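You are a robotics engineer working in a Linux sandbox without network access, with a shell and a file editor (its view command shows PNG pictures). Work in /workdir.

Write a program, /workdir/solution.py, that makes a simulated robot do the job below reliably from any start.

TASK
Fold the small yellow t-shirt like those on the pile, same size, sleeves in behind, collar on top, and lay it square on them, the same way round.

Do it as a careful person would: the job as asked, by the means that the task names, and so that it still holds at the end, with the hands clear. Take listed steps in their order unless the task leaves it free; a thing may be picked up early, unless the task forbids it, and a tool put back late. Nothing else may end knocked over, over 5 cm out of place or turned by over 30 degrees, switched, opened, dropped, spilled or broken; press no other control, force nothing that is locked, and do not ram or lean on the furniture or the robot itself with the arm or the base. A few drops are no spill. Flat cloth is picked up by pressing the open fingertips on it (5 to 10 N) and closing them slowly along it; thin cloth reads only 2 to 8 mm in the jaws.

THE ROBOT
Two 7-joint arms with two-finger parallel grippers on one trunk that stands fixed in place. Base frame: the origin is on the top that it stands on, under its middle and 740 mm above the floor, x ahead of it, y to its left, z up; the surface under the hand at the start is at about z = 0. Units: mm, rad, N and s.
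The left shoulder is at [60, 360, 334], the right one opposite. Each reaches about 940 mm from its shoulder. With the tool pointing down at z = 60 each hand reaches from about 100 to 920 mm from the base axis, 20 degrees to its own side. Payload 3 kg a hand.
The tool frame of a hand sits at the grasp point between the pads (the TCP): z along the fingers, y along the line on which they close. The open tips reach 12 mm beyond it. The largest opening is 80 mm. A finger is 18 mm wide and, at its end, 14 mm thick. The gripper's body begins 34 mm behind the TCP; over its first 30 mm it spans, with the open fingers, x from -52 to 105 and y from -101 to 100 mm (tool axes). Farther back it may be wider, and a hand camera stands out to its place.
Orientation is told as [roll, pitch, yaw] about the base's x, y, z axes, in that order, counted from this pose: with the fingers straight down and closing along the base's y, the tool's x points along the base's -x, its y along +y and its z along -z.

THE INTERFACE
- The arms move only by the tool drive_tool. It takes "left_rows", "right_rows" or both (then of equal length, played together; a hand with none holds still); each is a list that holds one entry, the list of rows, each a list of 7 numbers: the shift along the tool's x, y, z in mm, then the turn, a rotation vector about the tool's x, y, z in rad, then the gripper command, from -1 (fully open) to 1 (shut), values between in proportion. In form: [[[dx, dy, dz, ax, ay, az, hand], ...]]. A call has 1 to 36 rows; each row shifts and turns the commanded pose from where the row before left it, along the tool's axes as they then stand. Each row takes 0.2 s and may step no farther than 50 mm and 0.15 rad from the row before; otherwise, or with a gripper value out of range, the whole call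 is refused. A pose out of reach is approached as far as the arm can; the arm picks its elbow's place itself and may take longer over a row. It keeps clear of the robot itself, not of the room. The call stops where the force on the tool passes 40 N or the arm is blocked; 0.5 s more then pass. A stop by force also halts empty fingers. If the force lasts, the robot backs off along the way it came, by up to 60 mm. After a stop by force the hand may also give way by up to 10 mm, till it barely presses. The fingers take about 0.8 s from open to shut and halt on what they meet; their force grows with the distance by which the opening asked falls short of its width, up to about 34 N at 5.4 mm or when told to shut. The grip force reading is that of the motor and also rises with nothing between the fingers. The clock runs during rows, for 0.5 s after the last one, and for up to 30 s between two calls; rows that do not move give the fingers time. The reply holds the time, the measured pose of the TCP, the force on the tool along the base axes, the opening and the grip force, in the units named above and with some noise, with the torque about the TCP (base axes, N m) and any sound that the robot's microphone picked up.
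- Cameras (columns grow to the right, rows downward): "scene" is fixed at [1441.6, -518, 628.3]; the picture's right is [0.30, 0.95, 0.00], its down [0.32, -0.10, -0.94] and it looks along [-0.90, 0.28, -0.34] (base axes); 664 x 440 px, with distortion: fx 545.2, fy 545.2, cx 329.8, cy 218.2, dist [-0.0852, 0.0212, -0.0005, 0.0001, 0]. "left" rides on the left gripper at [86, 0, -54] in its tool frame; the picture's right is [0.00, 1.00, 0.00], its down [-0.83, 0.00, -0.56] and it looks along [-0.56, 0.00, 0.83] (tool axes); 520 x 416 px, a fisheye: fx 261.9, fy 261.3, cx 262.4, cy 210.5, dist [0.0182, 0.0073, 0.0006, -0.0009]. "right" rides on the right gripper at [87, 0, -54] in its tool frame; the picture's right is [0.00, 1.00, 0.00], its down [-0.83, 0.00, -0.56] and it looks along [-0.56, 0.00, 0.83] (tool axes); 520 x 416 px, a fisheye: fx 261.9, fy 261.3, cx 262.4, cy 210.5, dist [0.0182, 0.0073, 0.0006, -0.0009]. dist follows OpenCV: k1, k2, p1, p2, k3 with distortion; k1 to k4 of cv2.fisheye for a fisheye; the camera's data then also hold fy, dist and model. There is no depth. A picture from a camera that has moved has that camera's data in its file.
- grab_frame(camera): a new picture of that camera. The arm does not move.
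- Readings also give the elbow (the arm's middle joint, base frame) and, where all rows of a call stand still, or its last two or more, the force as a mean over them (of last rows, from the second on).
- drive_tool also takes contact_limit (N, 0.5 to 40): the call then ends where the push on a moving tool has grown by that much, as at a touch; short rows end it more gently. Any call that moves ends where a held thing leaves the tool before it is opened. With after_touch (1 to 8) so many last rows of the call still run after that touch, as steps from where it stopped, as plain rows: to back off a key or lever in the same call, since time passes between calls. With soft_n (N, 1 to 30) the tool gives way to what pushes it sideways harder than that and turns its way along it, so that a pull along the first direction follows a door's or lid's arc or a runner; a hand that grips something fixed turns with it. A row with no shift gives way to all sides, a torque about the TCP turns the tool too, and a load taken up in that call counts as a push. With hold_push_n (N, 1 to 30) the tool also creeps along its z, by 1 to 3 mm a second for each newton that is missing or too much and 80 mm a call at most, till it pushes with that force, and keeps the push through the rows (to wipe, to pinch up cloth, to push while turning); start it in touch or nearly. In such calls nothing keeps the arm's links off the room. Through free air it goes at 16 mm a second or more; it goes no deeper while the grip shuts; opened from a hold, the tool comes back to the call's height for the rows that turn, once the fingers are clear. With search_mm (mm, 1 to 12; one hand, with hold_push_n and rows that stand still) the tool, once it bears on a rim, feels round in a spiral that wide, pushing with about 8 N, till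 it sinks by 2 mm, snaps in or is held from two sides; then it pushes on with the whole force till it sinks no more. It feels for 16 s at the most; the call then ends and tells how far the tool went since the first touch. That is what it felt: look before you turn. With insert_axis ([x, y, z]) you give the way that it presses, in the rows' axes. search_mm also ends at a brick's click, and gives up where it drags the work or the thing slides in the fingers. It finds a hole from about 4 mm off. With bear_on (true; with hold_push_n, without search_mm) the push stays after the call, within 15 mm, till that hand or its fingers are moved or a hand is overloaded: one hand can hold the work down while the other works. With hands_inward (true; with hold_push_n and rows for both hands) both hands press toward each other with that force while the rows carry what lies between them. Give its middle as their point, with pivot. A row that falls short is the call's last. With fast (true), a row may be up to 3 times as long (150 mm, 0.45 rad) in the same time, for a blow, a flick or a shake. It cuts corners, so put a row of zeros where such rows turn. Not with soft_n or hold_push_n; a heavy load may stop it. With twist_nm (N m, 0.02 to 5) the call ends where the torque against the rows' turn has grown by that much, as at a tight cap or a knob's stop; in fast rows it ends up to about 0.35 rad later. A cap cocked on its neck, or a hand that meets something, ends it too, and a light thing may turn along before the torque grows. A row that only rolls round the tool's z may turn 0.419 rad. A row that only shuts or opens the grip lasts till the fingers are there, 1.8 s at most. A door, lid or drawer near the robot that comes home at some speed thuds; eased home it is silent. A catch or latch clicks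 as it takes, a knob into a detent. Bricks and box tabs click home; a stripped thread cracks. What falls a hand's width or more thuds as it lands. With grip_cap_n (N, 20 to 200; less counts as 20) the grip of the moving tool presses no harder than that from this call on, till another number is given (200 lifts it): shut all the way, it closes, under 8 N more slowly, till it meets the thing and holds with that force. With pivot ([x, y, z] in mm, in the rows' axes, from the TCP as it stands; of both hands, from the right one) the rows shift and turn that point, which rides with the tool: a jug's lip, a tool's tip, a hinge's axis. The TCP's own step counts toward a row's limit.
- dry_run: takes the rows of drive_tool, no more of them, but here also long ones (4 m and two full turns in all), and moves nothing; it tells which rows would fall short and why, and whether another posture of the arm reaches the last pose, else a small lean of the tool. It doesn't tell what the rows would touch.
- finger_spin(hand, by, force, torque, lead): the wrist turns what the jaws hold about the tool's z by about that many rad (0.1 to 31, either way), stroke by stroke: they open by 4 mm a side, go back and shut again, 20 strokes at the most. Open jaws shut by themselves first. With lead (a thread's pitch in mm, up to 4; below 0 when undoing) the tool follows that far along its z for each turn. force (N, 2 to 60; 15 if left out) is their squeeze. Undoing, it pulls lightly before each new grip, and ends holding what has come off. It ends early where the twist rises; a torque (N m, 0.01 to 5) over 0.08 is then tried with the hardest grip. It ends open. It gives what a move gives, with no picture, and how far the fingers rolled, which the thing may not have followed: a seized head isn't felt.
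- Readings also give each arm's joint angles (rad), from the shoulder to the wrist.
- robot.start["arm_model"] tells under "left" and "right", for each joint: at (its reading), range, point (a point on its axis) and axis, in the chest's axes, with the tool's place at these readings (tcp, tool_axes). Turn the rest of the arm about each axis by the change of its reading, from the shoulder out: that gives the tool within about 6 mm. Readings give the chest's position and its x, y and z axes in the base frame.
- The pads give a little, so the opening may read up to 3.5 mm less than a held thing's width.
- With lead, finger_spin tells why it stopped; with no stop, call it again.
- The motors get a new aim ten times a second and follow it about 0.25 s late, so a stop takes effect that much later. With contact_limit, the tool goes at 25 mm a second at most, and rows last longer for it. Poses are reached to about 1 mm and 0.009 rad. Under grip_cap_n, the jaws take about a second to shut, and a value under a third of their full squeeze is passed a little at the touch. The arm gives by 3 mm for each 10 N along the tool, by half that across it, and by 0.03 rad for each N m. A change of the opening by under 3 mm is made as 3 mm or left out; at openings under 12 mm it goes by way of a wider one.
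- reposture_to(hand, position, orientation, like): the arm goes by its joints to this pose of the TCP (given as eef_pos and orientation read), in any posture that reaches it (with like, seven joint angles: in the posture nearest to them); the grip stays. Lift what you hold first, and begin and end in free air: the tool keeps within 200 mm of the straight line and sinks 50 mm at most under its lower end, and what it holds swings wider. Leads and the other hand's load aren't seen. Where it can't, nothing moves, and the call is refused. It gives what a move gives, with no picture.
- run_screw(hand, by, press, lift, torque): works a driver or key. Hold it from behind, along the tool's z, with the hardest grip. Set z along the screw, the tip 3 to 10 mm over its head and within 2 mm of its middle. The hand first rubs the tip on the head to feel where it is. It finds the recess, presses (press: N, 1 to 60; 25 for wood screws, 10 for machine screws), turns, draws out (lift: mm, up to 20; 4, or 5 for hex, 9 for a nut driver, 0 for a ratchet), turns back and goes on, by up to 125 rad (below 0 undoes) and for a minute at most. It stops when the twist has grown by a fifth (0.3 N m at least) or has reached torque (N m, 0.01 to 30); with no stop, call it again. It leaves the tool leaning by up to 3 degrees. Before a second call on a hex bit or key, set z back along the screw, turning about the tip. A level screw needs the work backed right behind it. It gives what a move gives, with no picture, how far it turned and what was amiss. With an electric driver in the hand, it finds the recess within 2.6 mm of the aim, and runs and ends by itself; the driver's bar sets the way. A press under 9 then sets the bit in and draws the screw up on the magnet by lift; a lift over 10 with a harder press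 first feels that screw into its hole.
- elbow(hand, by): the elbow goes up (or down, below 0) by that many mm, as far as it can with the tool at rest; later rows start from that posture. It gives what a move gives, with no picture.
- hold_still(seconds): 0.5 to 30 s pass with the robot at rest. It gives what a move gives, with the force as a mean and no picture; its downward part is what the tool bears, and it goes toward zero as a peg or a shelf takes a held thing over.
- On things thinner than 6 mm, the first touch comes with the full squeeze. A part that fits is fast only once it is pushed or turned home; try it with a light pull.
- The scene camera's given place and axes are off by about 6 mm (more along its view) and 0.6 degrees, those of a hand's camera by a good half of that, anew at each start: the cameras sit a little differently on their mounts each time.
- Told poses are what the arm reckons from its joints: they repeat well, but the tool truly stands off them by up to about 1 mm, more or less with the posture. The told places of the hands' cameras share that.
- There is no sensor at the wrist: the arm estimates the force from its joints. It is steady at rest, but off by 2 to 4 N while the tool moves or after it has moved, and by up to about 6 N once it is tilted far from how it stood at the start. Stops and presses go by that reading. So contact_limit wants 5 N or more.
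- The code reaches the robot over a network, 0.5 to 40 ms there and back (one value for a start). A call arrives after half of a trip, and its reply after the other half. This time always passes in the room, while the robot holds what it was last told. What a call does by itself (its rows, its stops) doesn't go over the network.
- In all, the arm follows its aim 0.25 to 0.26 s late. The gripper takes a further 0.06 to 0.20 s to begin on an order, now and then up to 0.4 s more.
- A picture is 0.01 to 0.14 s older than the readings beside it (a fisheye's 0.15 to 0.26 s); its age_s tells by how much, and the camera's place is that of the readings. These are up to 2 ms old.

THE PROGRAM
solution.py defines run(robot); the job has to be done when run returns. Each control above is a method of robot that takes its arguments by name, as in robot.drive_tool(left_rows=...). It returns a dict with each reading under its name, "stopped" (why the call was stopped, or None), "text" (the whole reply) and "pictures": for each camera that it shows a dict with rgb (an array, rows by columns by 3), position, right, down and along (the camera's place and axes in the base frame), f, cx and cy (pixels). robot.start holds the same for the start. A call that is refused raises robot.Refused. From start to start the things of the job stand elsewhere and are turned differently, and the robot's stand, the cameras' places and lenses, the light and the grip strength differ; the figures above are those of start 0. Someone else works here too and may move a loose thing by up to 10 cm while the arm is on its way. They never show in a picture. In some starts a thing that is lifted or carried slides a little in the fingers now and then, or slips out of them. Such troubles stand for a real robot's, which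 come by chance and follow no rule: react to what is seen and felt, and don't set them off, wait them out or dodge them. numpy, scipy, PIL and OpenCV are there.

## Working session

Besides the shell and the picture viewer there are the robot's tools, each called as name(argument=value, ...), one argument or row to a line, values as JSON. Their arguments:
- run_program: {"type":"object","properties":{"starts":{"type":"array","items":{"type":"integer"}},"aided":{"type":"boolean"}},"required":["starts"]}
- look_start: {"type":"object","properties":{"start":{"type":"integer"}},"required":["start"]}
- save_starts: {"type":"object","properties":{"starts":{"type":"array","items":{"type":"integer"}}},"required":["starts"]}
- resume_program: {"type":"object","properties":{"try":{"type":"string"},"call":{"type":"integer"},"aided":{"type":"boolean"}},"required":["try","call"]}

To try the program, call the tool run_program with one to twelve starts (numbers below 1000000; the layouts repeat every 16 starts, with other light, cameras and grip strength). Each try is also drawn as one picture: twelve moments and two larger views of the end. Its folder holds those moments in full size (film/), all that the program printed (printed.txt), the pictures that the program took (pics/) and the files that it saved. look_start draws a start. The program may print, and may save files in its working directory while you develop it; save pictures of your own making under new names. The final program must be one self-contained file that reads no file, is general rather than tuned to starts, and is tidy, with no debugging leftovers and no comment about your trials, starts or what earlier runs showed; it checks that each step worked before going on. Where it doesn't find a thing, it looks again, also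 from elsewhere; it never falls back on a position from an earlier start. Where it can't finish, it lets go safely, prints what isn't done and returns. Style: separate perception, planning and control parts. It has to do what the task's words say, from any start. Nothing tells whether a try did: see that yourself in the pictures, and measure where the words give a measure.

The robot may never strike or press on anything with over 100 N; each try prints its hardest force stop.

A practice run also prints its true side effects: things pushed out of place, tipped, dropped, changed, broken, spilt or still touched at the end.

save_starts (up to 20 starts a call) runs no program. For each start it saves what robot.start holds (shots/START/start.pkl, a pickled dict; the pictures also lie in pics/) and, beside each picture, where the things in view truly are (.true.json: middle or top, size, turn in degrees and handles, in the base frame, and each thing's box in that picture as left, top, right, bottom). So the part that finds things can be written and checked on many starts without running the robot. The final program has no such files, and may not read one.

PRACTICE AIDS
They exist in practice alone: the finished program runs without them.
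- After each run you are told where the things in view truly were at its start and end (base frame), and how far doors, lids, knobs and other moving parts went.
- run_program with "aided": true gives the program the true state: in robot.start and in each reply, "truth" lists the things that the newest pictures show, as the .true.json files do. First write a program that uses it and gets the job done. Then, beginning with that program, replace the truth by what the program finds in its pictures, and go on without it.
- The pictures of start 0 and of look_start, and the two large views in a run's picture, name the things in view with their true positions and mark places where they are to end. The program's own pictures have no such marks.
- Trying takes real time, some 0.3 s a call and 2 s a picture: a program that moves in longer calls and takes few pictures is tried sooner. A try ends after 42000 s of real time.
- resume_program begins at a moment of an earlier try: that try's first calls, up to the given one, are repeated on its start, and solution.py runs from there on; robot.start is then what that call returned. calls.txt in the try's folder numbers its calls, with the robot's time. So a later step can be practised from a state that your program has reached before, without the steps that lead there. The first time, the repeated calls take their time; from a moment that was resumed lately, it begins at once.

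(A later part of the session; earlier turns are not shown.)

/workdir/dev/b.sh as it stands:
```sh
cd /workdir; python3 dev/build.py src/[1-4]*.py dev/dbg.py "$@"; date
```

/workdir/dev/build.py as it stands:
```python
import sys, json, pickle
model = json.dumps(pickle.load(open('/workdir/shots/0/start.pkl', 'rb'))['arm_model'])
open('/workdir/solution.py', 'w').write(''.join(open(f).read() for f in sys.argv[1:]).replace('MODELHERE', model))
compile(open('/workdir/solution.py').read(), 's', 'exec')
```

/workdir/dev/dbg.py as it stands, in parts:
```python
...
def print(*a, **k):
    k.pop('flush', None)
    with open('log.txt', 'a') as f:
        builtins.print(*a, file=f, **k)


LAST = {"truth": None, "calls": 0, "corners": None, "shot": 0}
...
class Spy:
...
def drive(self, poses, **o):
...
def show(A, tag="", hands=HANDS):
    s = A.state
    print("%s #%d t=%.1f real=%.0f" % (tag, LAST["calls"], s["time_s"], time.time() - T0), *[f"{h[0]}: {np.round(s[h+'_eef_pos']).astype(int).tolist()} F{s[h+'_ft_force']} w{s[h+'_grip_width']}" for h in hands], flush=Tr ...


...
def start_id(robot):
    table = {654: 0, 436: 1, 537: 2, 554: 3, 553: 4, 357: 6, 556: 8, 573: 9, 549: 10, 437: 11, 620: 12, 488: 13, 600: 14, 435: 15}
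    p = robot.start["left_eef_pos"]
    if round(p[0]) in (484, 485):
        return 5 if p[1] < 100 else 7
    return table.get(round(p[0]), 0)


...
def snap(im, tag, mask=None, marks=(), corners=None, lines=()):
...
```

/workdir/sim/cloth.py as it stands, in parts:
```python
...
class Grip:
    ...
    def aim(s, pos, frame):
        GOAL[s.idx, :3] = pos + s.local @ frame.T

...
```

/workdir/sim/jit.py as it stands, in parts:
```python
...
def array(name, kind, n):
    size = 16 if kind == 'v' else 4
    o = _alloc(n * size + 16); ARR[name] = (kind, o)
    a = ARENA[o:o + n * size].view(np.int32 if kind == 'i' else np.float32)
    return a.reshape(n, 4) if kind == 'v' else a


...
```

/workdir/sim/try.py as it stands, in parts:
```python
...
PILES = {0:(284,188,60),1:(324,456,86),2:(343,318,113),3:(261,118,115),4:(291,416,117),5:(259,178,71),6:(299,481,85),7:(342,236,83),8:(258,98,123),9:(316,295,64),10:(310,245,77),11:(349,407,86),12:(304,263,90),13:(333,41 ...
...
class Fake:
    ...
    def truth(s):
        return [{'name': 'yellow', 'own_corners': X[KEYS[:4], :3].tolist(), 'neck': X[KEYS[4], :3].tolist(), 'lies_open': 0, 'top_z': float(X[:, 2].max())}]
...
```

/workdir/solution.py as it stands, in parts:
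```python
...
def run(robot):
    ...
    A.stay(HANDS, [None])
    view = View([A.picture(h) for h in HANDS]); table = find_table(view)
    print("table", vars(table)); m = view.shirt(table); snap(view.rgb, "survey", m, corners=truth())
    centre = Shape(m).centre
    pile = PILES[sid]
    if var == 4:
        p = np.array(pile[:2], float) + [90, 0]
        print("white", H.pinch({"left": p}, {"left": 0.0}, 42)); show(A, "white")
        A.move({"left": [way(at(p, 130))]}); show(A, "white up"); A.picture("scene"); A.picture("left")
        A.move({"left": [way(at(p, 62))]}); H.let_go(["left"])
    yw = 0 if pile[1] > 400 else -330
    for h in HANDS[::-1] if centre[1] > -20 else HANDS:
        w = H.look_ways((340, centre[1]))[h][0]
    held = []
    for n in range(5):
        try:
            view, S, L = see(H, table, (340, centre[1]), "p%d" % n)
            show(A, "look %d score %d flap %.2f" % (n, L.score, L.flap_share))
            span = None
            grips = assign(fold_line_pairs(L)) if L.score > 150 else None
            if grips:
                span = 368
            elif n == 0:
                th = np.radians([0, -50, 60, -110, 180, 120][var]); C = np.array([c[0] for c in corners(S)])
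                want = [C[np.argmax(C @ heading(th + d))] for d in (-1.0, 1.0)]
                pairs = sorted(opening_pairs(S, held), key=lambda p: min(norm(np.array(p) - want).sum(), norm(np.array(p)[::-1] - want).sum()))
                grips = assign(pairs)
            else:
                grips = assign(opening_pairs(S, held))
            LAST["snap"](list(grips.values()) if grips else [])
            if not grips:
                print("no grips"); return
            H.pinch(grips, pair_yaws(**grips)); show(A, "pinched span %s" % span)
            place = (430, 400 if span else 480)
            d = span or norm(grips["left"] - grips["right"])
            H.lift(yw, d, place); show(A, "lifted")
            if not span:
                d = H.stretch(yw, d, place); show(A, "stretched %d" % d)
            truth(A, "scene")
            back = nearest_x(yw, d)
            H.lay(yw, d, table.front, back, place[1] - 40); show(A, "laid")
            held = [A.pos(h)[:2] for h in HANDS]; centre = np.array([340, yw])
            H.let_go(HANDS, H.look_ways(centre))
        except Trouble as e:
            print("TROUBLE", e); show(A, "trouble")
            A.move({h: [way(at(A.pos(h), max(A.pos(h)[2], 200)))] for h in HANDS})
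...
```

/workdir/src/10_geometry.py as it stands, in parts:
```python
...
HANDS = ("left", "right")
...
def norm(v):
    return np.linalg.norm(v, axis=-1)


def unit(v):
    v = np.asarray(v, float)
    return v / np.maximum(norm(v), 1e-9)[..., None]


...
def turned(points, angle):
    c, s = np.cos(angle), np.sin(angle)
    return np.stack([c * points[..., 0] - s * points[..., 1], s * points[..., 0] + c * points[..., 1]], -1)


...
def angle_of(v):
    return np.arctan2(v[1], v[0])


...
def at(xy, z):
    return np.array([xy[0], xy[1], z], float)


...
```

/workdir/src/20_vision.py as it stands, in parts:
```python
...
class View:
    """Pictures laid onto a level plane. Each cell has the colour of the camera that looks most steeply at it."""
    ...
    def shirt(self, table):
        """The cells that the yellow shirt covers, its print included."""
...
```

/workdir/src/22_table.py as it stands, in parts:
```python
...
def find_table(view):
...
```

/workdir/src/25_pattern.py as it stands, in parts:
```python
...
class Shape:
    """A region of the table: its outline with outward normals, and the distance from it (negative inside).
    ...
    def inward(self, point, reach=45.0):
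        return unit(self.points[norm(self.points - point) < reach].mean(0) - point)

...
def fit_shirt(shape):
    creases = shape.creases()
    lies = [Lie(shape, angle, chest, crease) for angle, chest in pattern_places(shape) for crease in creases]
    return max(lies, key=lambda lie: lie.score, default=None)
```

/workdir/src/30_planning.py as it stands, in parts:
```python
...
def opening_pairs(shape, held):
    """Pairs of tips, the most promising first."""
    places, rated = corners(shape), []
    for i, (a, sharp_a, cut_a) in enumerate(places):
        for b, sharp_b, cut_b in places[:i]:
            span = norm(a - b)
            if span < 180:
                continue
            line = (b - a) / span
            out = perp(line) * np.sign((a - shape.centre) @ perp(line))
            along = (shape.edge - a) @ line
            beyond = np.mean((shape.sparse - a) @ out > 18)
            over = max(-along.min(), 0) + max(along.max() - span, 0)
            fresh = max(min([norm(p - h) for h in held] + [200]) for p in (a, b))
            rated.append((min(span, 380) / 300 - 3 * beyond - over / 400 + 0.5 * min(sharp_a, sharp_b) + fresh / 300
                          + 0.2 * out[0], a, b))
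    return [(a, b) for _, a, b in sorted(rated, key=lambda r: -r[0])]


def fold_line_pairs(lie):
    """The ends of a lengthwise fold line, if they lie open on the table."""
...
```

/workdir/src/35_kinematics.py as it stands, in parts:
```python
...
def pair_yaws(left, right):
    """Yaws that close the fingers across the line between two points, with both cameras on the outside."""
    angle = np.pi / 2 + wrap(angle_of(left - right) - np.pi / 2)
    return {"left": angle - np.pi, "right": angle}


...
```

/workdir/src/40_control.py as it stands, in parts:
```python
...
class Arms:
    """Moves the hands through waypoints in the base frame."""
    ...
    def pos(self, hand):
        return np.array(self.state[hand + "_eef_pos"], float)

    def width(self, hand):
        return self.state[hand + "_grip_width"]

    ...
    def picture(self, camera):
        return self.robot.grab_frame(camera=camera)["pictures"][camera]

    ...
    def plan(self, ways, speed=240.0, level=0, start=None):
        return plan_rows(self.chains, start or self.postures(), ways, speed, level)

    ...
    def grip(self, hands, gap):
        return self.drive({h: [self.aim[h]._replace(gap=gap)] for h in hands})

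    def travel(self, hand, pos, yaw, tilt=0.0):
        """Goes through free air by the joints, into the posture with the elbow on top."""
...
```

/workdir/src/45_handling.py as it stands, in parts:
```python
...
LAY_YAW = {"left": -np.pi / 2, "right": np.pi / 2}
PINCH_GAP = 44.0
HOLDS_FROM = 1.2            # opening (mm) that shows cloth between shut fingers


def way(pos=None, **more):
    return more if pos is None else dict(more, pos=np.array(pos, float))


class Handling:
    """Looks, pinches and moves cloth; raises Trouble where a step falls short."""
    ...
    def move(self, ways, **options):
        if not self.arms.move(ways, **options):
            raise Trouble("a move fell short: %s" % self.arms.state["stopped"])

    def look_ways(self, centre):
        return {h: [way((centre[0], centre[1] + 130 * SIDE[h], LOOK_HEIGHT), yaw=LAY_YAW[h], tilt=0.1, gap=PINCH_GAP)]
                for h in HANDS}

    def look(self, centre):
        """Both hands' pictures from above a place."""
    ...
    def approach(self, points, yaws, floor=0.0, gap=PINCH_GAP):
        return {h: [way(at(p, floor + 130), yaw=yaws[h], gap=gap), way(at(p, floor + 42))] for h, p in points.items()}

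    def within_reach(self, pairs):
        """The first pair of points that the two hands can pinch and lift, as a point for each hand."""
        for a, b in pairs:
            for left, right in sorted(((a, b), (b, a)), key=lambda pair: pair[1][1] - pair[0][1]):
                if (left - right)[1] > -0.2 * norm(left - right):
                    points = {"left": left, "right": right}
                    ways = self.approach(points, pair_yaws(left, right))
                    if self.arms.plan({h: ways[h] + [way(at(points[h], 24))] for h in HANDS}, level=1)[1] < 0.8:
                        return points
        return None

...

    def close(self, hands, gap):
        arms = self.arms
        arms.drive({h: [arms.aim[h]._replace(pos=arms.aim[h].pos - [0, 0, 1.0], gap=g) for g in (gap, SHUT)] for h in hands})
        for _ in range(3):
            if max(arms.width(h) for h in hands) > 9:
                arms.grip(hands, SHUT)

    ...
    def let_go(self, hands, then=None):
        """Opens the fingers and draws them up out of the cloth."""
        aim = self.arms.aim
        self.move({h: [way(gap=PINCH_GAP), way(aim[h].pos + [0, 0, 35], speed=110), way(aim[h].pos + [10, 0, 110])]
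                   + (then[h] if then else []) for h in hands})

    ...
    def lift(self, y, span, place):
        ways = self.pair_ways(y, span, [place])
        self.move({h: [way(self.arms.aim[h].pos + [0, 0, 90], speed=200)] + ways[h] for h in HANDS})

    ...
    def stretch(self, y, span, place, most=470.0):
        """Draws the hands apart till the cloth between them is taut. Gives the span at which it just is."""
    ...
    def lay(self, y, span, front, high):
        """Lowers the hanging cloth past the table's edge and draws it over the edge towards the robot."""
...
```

View /workdir/tmp/v01_start.png

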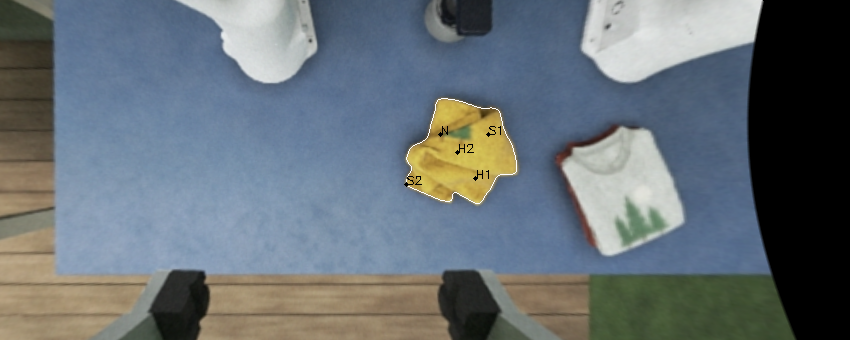

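```bash
cd /workdir; python3 - <<'E'
p='src/45_handling.py'; s=open(p).read()
old=s[s.index("    def within_reach(self"):s.index("    def close(self")]
new='''    def apart(self, points):
        """Where two hands stand once the right one has drawn its point aside to make room for the left."""
        line = points["right"] - points["left"]
        return dict(points, right=points["left"] + unit(line) * max(norm(line), PAIR_SPAN))

    def within_reach(self, pairs):
        """The first pair of points that the two hands can pinch and lift, as a point for each hand."""
        for a, b in pairs:
            for left, right in sorted(((a, b), (b, a)), key=lambda pair: pair[1][1] - pair[0][1]):
                if (left - right)[1] > -0.2 * norm(left - right):
                    points, yaws = {"left": left, "right": right}, pair_yaws(left, right)
                    stages = [self.apart(points)] + [{"right": right}] * bool(norm(left - right) < PAIR_SPAN)
                    if all(self.can_pinch(stage, yaws) for stage in stages):
                        return points
        return None

    def can_pinch(self, points, yaws):
        ways = self.approach(points, yaws)
        return self.arms.plan({h: ways[h] + [way(at(points[h], 24))] for h in points}, level=1)[1] < 0.8

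    def pinch(self, points, yaws, floor=0.0, gap=PINCH_GAP, beside=None):
        """Presses the open fingertips on the cloth and closes them along it. Gives the openings."""
        arms = self.arms
        self.move({**self.approach(points, yaws, floor, gap), **(beside or {})}, level=1)
        for hand, point in points.items():
            arms.drive({hand: [arms.aim[hand]._replace(pos=at(point, floor + z)) for z in range(37, 6, -5)]},
                       contact_limit=6)
        self.close(points, gap)
        return {h: arms.width(h) for h in points}

    def pinch_pair(self, points):
        yaws = pair_yaws(**points)
        if norm(points["left"] - points["right"]) >= PAIR_SPAN:
            return self.pinch(points, yaws)
        self.pinch({"right": points["right"]}, yaws)
        aside = way(at(self.apart(points)["right"], 45))
        self.move({"right": [way(at(points["right"], 45)), aside]}, speed=150)
        return self.pinch({"left": points["left"]}, yaws, beside={"right": [aside, aside]})

'''
s=s.replace(old,new).replace("PINCH_GAP = 44.0\n","PINCH_GAP = 44.0\nPAIR_SPAN = 200.0           # two hands need this much room between their points\n"); open(p,'w').write(s)
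p='src/30_planning.py'; s=open(p).read(); s=s.replace("if span < 180:","if span < 110:"); open(p,'w').write(s)
E
cat > dev/e13.py <<'E'


def see(H, table, centre, tag):
    view = View(H.look(centre)); m = view.shirt(table); S = Shape(m, table.front); L = fit_shirt(S)
    LAST["snap"] = lambda marks=(): snap(view.rgb, tag + "_%d" % L.score, m, marks, truth(), [L.edge] if L.score > 0 else [])
    return view, S, L


def run(robot):
    sid = start_id(robot)
    var = [8, 15, 0, 2, 12, 4].index(sid)
    A = Arms(Spy(robot)); H = Handling(A)
    for h in HANDS:
        A.move({h: [way(at(A.pos(h), 400))]})
    A.travel("left", (400, 300, 440), 0, 0.3); A.travel("right", (400, -330, 440), 0, 0.3)
    A.grip(HANDS, PINCH_GAP)
    view = View([A.picture(h) for h in HANDS]); table = find_table(view)
    print("table", vars(table)); m = view.shirt(table); snap(view.rgb, "survey", m, corners=truth())
    centre = Shape(m).centre
    pile = PILES[sid]
    if var == 4:
        p = np.array(pile[:2], float) + [90, 0]
        print("white", H.pinch({"left": p}, {"left": 0.0}, 42)); show(A, "white")
        A.move({"left": [way(at(p, 130))]}); show(A, "white up"); A.picture("scene"); A.picture("left")
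        A.move({"left": [way(at(p, 62))]}); H.let_go(["left"])
    yw = 0 if pile[1] > 400 else -330
    held = []
    for n in range(5):
        try:
            view, S, L = see(H, table, (340, centre[1]), "p%d" % n)
            show(A, "look %d score %d flap %.2f" % (n, L.score, L.flap_share))
            span = None
            grips = H.within_reach(fold_line_pairs(L)) if L.score > 150 else None
            if grips:
                span = 368
            elif n == 0:
                T = truth(say=False); turn = angle_of(T[3, :2] - T[1, :2]) - angle_of([62, -102])
                want = [S.centre + turned(np.array(dict(A=(-100, -44), B=(-84, 72), C=(44, 108), D=(106, 36), F=(66, -110), G=(10, -104))[k], float), turn)
                        for k in ["FC", "FB", "GC", "AC", "FD", "GB"][var]]
                want = [S.edge[np.argmin(norm(S.edge - w))] for w in want]
                grips = H.within_reach([[w + 18 * S.inward(w) for w in want]] + opening_pairs(S, held))
            else:
                grips = H.within_reach(opening_pairs(S, held))
            LAST["snap"](list(grips.values()) if grips else [])
            if not grips:
                print("no grips"); return
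            H.pinch_pair(grips); show(A, "pinched span %s" % span)
            place = (430, 400 if span else 480)
            d = span or max(norm(grips["left"] - grips["right"]), PAIR_SPAN)
            H.lift(yw, d, place); show(A, "lifted")
            if not span:
                d = H.stretch(yw, d, place); show(A, "stretched %d" % d)
            truth(A, "scene")
            H.lay(yw, d, table.front, place[1] - 40); show(A, "laid")
            held = [A.pos(h)[:2] for h in HANDS]; centre = np.array([340, yw])
            H.let_go(HANDS, H.look_ways(centre))
        except Trouble as e:
            print("TROUBLE", e); show(A, "trouble")
            A.move({h: [way(at(A.pos(h), max(A.pos(h)[2], 200)))] for h in HANDS}, most=9)
            A.grip(HANDS, PINCH_GAP)
    see(H, table, centre, "end"); LAST["snap"]()
E
bash dev/b.sh dev/e13.py; cd sim; for s in 8 15 0 2 12 4; do LAYERS=1 timeout 200 python3 try.py $s 1 2>&1 | tail -5; grep -a "TROUBLE\|no grips\|!!" ../tmp/fake/f1_start$s/log.txt; done
```

```text
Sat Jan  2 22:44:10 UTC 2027
calls 79 time 124 real 27
calls 73 time 117 real 19
    ~~~^^^
  File "<string>", line 854, in run
  File "<string>", line 828, in see
  File "<string>", line 176, in __init__
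AttributeError: 'NoneType' object has no attribute 'astype'
calls 74 time 113 real 24
call 87 drive [ 144. -169.   42.] [ 160. -539.   42.] ['clear 7 Llink7-Rshoulder']
calls 97 time 139 real 33
calls 73 time 120 real 27
```

```bash
cd /workdir; cat tmp/fake/f1_start0/log.txt; python3 dev/views.py f1 0.6 2 8
```

```text
table {'front': np.float64(496.0), 'right': np.float64(-746.0), 'left': np.float64(798.0)}
   truth [[286, -56, 11], [406, -98, 23], [311, -115, 2], [264, -146, 2]] neck [346, -67, 2] open 0 top 52.75115966796875
look 0 score -724 flap 0.54 #10 t=11.1 real=2 l: [340, 24, 430] F[-0.5, -0.2, 0.6] w44.0 r: [340, -236, 430] F[-0.2, 0.3, 0.6] w44.0
   truth [[286, -56, 11], [406, -98, 23], [311, -115, 2], [264, -146, 2]] neck [346, -67, 2] open 0 top 52.75115966796875
pinched span None #20 t=26.4 real=6 l: [269, -97, 11] F[-0.4, -0.4, -0.2] w0.0 r: [460, -159, 45] F[-0.2, -1.0, 0.3] w20.0
lifted #21 t=29.6 real=7 l: [430, -230, 480] F[-0.7, -0.0, -0.1] w0.0 r: [430, -430, 480] F[-0.7, -0.3, 0.8] w20.0
stretched 180 #21 t=29.6 real=7 l: [430, -230, 480] F[-0.7, -0.0, -0.1] w0.0 r: [430, -430, 480] F[-0.7, -0.3, 0.8] w20.0
   truth [[377, -407, 361], [483, -473, 228], [429, -419, 156], [399, -447, 378]] neck [416, -424, 408] open 0 top 499.7701110839844
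laid #23 t=33.9 real=9 l: [235, -240, 45] F[0.1, 0.5, 0.2] w0.0 r: [235, -420, 45] F[0.3, -0.1, -0.6] w20.0
   ~ elbow left t 38.49999999999939 [1.1, 0.2, 0.0, 1.5, -0.1, 1.4, -0.4]
look 1 score -315 flap 0.56 #27 t=38.5 real=10 l: [340, -200, 430] F[0.0, -0.0, -0.1] w44.0 r: [340, -460, 430] F[0.6, -0.7, -1.2] w44.0
   truth [[315, -419, 2], [490, -486, 1], [523, -420, -32], [286, -425, 2]] neck [287, -404, 6] open 0 top 61.48439025878906
pinched span None #34 t=50.3 real=14 l: [412, -356, 11] F[0.5, 0.4, 0.0] w0.0 r: [482, -543, 45] F[0.5, 0.1, -0.4] w4.0
lifted #35 t=53.2 real=15 l: [430, -230, 480] F[-0.4, 0.3, 0.1] w0.0 r: [430, -430, 480] F[-0.2, 0.1, 0.1] w4.0
stretched 180 #35 t=53.2 real=15 l: [430, -230, 480] F[-0.4, 0.3, 0.1] w0.0 r: [430, -430, 480] F[-0.2, 0.1, 0.1] w4.0
   truth [[470, -448, 249], [445, -408, 494], [436, -419, 168], [406, -424, 52]] neck [428, -406, 74] open 0 top 494.1296691894531
laid #37 t=57.5 real=16 l: [235, -240, 45] F[0.4, 0.4, -0.5] w0.0 r: [235, -420, 45] F[-0.1, -0.2, 0.2] w4.0
```

View /workdir/tmp/a.png

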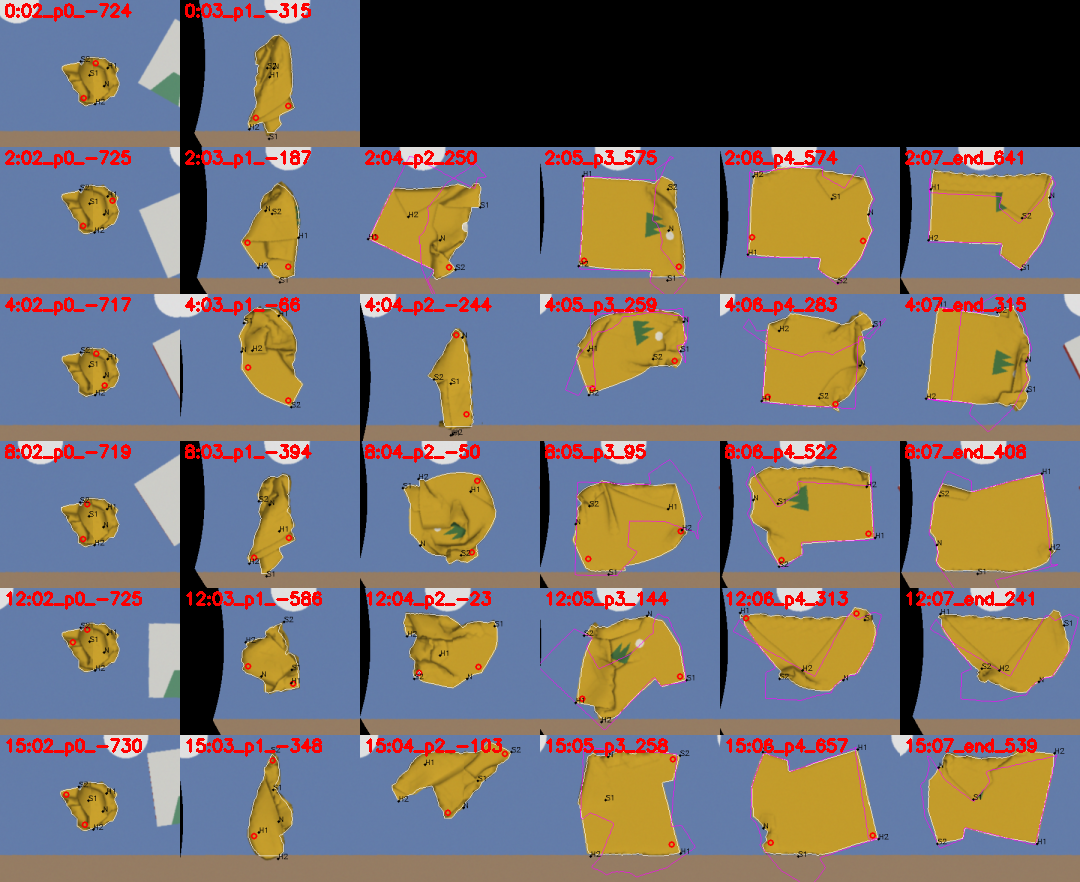

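```bash
cd /workdir; sed -i 's/            H.lift(yw, d, place); show(A, "lifted")/            if not H.holds(HANDS):\n                d = 390\n            H.lift(yw, d, place); show(A, "lifted")/' dev/e13.py; bash dev/b.sh dev/e13.py; ls runs/015_start12/pics | head -30; cat > tmp/t.py <<'E'
exec(open('/workdir/dev/tools.py').read()); ld=load; sh=sheet
for f in ('10_geometry','20_vision','22_table','25_pattern'): exec(open('/workdir/src/%s.py'%f).read())
ims=[];L=[]
for r in sorted(glob.glob('/workdir/runs/015_*')):
    fs=[f for f in sorted(glob.glob(r+'/pics/*.png')) if 'scene' not in f and '000_' not in f]
    v=View([ld(f) for f in fs[:1]]); t=find_table(v)
    print(r,fs[0][-14:],ld(fs[0])['position'],vars(t) if t else None)
    if t:
        m=v.shirt(t); im=v.rgb.astype(np.uint8).copy()
        cv2.drawContours(im,cv2.findContours(m.astype(np.uint8),0,1)[0],-1,(255,255,255),1); ims.append(im); L.append(r[-8:])
sh(ims,2,labels=L,scale=.6)
E
python3 tmp/t.py
```

```text
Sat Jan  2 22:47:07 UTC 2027
000_left.json
000_left.png
000_right.json
000_right.png
000_scene.json
000_scene.png
004_right.json
004_right.png
018_left.json
018_left.png
033_right.json
033_right.png
043_scene.json
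043_scene.png
046_left.json
046_left.png
054_right.json
054_right.png
070_scene.json
070_scene.png
073_left.json
073_left.png
080_right.json
080_right.png
/workdir/runs/015_start0 /005_right.png [302.9  -0.9 496. ] {'front': np.float64(510.0), 'right': np.float64(-774.0), 'left': np.float64(600.0)}
/workdir/runs/015_start12 /004_right.png [304.2  -0.6 496.6] {'front': np.float64(508.0), 'right': np.float64(-764.0), 'left': np.float64(698.0)}
/workdir/runs/015_start15 /004_right.png [303.9  -0.5 496.9] {'front': np.float64(464.0), 'right': np.float64(-550.0), 'left': np.float64(724.0)}
/workdir/runs/015_start2 /004_right.png [303.3  -0.7 496.4] {'front': np.float64(514.0), 'right': np.float64(-770.0), 'left': np.float64(692.0)}
/workdir/runs/015_start4 /004_right.png [303.2  -0.9 496.4] {'front': np.float64(518.0), 'right': np.float64(-692.0), 'left': np.float64(744.0)}
/workdir/runs/015_start8 /005_right.png [303.6  -0.8 496.7] {'front': np.float64(516.0), 'right': np.float64(-772.0), 'left': np.float64(478.0)}
```

View /workdir/tmp/a.png

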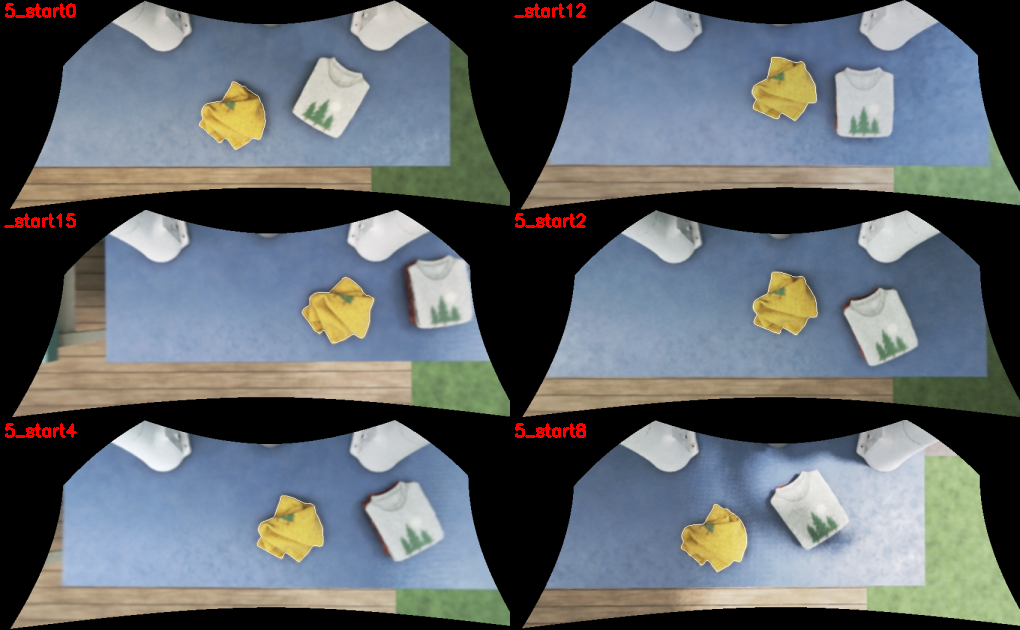

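run_program(
  starts=[8,15,0,2,12,4],
  aided=true,
)

```text
start 8: the program ran to its end; ended at 99 s after 51 calls; force stops 1, the hardest at 54 N; side effects: child tee is still touched; picture: runs/016_start8/film.png
truly, at the start (base frame, mm): small yellow t-shirt middle [351.0, -195.0, 22.0], its own corners (two of the hem, then the upper outer ends) [[405.0, -182.0, 3.0], [346.0, -200.0, 2.0], [331.0, -128.0, 1.0], [372.0, -316.0, 2.0]], the middle of its top edge [300.0, -220.0, 2.0], 22% lying open; folded white t-shirt middle [258.0, 98.0, 31.0], turned 123.0 degrees; folded red t-shirt middle [246.0, 103.0, 10.0], turned 121.0 degrees
truly, at the end (base frame, mm): small yellow t-shirt middle [189.0, -334.0, 15.0], its own corners (two of the hem, then the upper outer ends) [[239.0, -441.0, 41.0], [142.0, -301.0, 2.0], [159.0, -117.0, 12.0], [144.0, -561.0, 4.0]], the middle of its top edge [258.0, -331.0, 22.0], 29% lying open

start 15: the program ran to its end; ended at 140 s after 82 calls; force stops 1, the hardest at 63 N; side effects: none; picture: runs/016_start15/film.png
truly, at the start (base frame, mm): small yellow t-shirt middle [297.0, 238.0, 22.0], its own corners (two of the hem, then the upper outer ends) [[352.0, 239.0, 3.0], [291.0, 234.0, 2.0], [291.0, 308.0, 1.0], [291.0, 115.0, 2.0]], the middle of its top edge [241.0, 224.0, 2.0], 22% lying open; folded white t-shirt middle [238.0, 542.0, 31.0], turned 98.0 degrees; folded red t-shirt middle [224.0, 543.0, 10.0], turned 95.0 degrees
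truly, at the end (base frame, mm): small yellow t-shirt middle [247.0, -24.0, 7.0], its own corners (two of the hem, then the upper outer ends) [[376.0, 167.0, 2.0], [162.0, 217.0, 5.0], [311.0, -93.0, 10.0], [414.0, -155.0, 6.0]], the middle of its top edge [164.0, -215.0, 12.0], 68% lying open

start 0: the program ran to its end; ended at 141 s after 78 calls; force stops 0; side effects: none; picture: runs/016_start0/film.png
truly, at the start (base frame, mm): small yellow t-shirt middle [346.0, -113.0, 22.0], its own corners (two of the hem, then the upper outer ends) [[400.0, -99.0, 3.0], [341.0, -118.0, 2.0], [326.0, -46.0, 1.0], [368.0, -234.0, 2.0]], the middle of its top edge [295.0, -138.0, 2.0], 22% lying open
truly, at the end (base frame, mm): small yellow t-shirt middle [322.0, -315.0, 6.0], its own corners (two of the hem, then the upper outer ends) [[448.0, -560.0, 3.0], [200.0, -498.0, 15.0], [178.0, -201.0, 11.0], [543.0, -224.0, -38.0]], the middle of its top edge [323.0, -157.0, 2.0], 79% lying open

start 2: the program ran to its end; ended at 162 s after 81 calls; force stops 1, the hardest at 53 N; side effects: none; picture: runs/016_start2/film.png
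truly, at the start (base frame, mm): small yellow t-shirt middle [268.0, 20.0, 22.0], its own corners (two of the hem, then the upper outer ends) [[315.0, 50.0, 3.0], [265.0, 14.0, 2.0], [227.0, 77.0, 1.0], [327.0, -88.0, 2.0]], the middle of its top edge [227.0, -21.0, 2.0], 22% lying open; folded white t-shirt middle [343.0, 318.0, 31.0], turned 113.0 degrees; folded red t-shirt middle [331.0, 321.0, 10.0], turned 111.0 degrees
truly, at the end (base frame, mm): small yellow t-shirt middle [263.0, -353.0, 5.0], its own corners (two of the hem, then the upper outer ends) [[370.0, -118.0, 2.0], [200.0, -178.0, 7.0], [300.0, -469.0, 11.0], [471.0, -456.0, 4.0]], the middle of its top edge [229.0, -552.0, 2.0], 71% lying open

start 12: the program ran to its end; ended at 142 s after 84 calls; force stops 2, the hardest at 40 N; side effects: none; picture: runs/016_start12/film.png
truly, at the start (base frame, mm): small yellow t-shirt middle [258.0, 17.0, 22.0], its own corners (two of the hem, then the upper outer ends) [[305.0, 46.0, 3.0], [255.0, 11.0, 2.0], [218.0, 74.0, 1.0], [316.0, -92.0, 2.0]], the middle of its top edge [217.0, -24.0, 2.0], 22% lying open; folded white t-shirt middle [304.0, 263.0, 31.0], turned 90.0 degrees; folded red t-shirt middle [294.0, 272.0, 10.0], turned 87.0 degrees
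truly, at the end (base frame, mm): small yellow t-shirt middle [263.0, -344.0, 5.0], its own corners (two of the hem, then the upper outer ends) [[366.0, -113.0, 2.0], [208.0, -128.0, 7.0], [308.0, -459.0, 15.0], [447.0, -452.0, 6.0]], the middle of its top edge [216.0, -538.0, 6.0], 68% lying open

start 4: the program crashed; ended at 118 s after 66 calls; force stops 1, the hardest at 50 N; side effects: none; picture: runs/016_start4/film.png
truly, at the start (base frame, mm): small yellow t-shirt middle [319.0, 73.0, 22.0], its own corners (two of the hem, then the upper outer ends) [[369.0, 98.0, 3.0], [315.0, 67.0, 2.0], [284.0, 134.0, 1.0], [367.0, -40.0, 2.0]], the middle of its top edge [274.0, 37.0, 2.0], 22% lying open; folded white t-shirt middle [291.0, 416.0, 31.0], turned 117.0 degrees; folded red t-shirt middle [279.0, 422.0, 10.0], turned 115.0 degrees
truly, at the end (base frame, mm): small yellow t-shirt middle [417.0, 13.0, 20.0], its own corners (two of the hem, then the upper outer ends) [[462.0, -147.0, 2.0], [461.0, -170.0, 7.0], [483.0, 74.0, 10.0], [414.0, 89.0, 1.0]], the middle of its top edge [416.0, 166.0, 10.0], 28% lying open
Traceback (most recent call last):
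  File "solution.py", line 887, in run
    see(H, table, centre, "end"); LAST["snap"]()
    ~~~^^^^^^^^^^^^^^^^^^^^^^^^^
  File "solution.py", line 828, in see
    view = View(H.look(centre)); m = view.shirt(table); S = Shape(m, table.front); L = fit_shirt(S)
                ~~~~~~^^^^^^^^
  File "solution.py", line 624, in look
    self.move(ways)
    ~~~~~~~~~^^^^^^
  File "solution.py", line 613, in move
    if not self.arms.move(ways, **options):
           ~~~~~~~~~~~~~~^^^^^^^^^^^^^^^^^
  File "solution.py", line 548, in move
    raise Trouble("the arms cannot follow the way safely")
<run_path>.Trouble: the arms cannot follow the way safely
```

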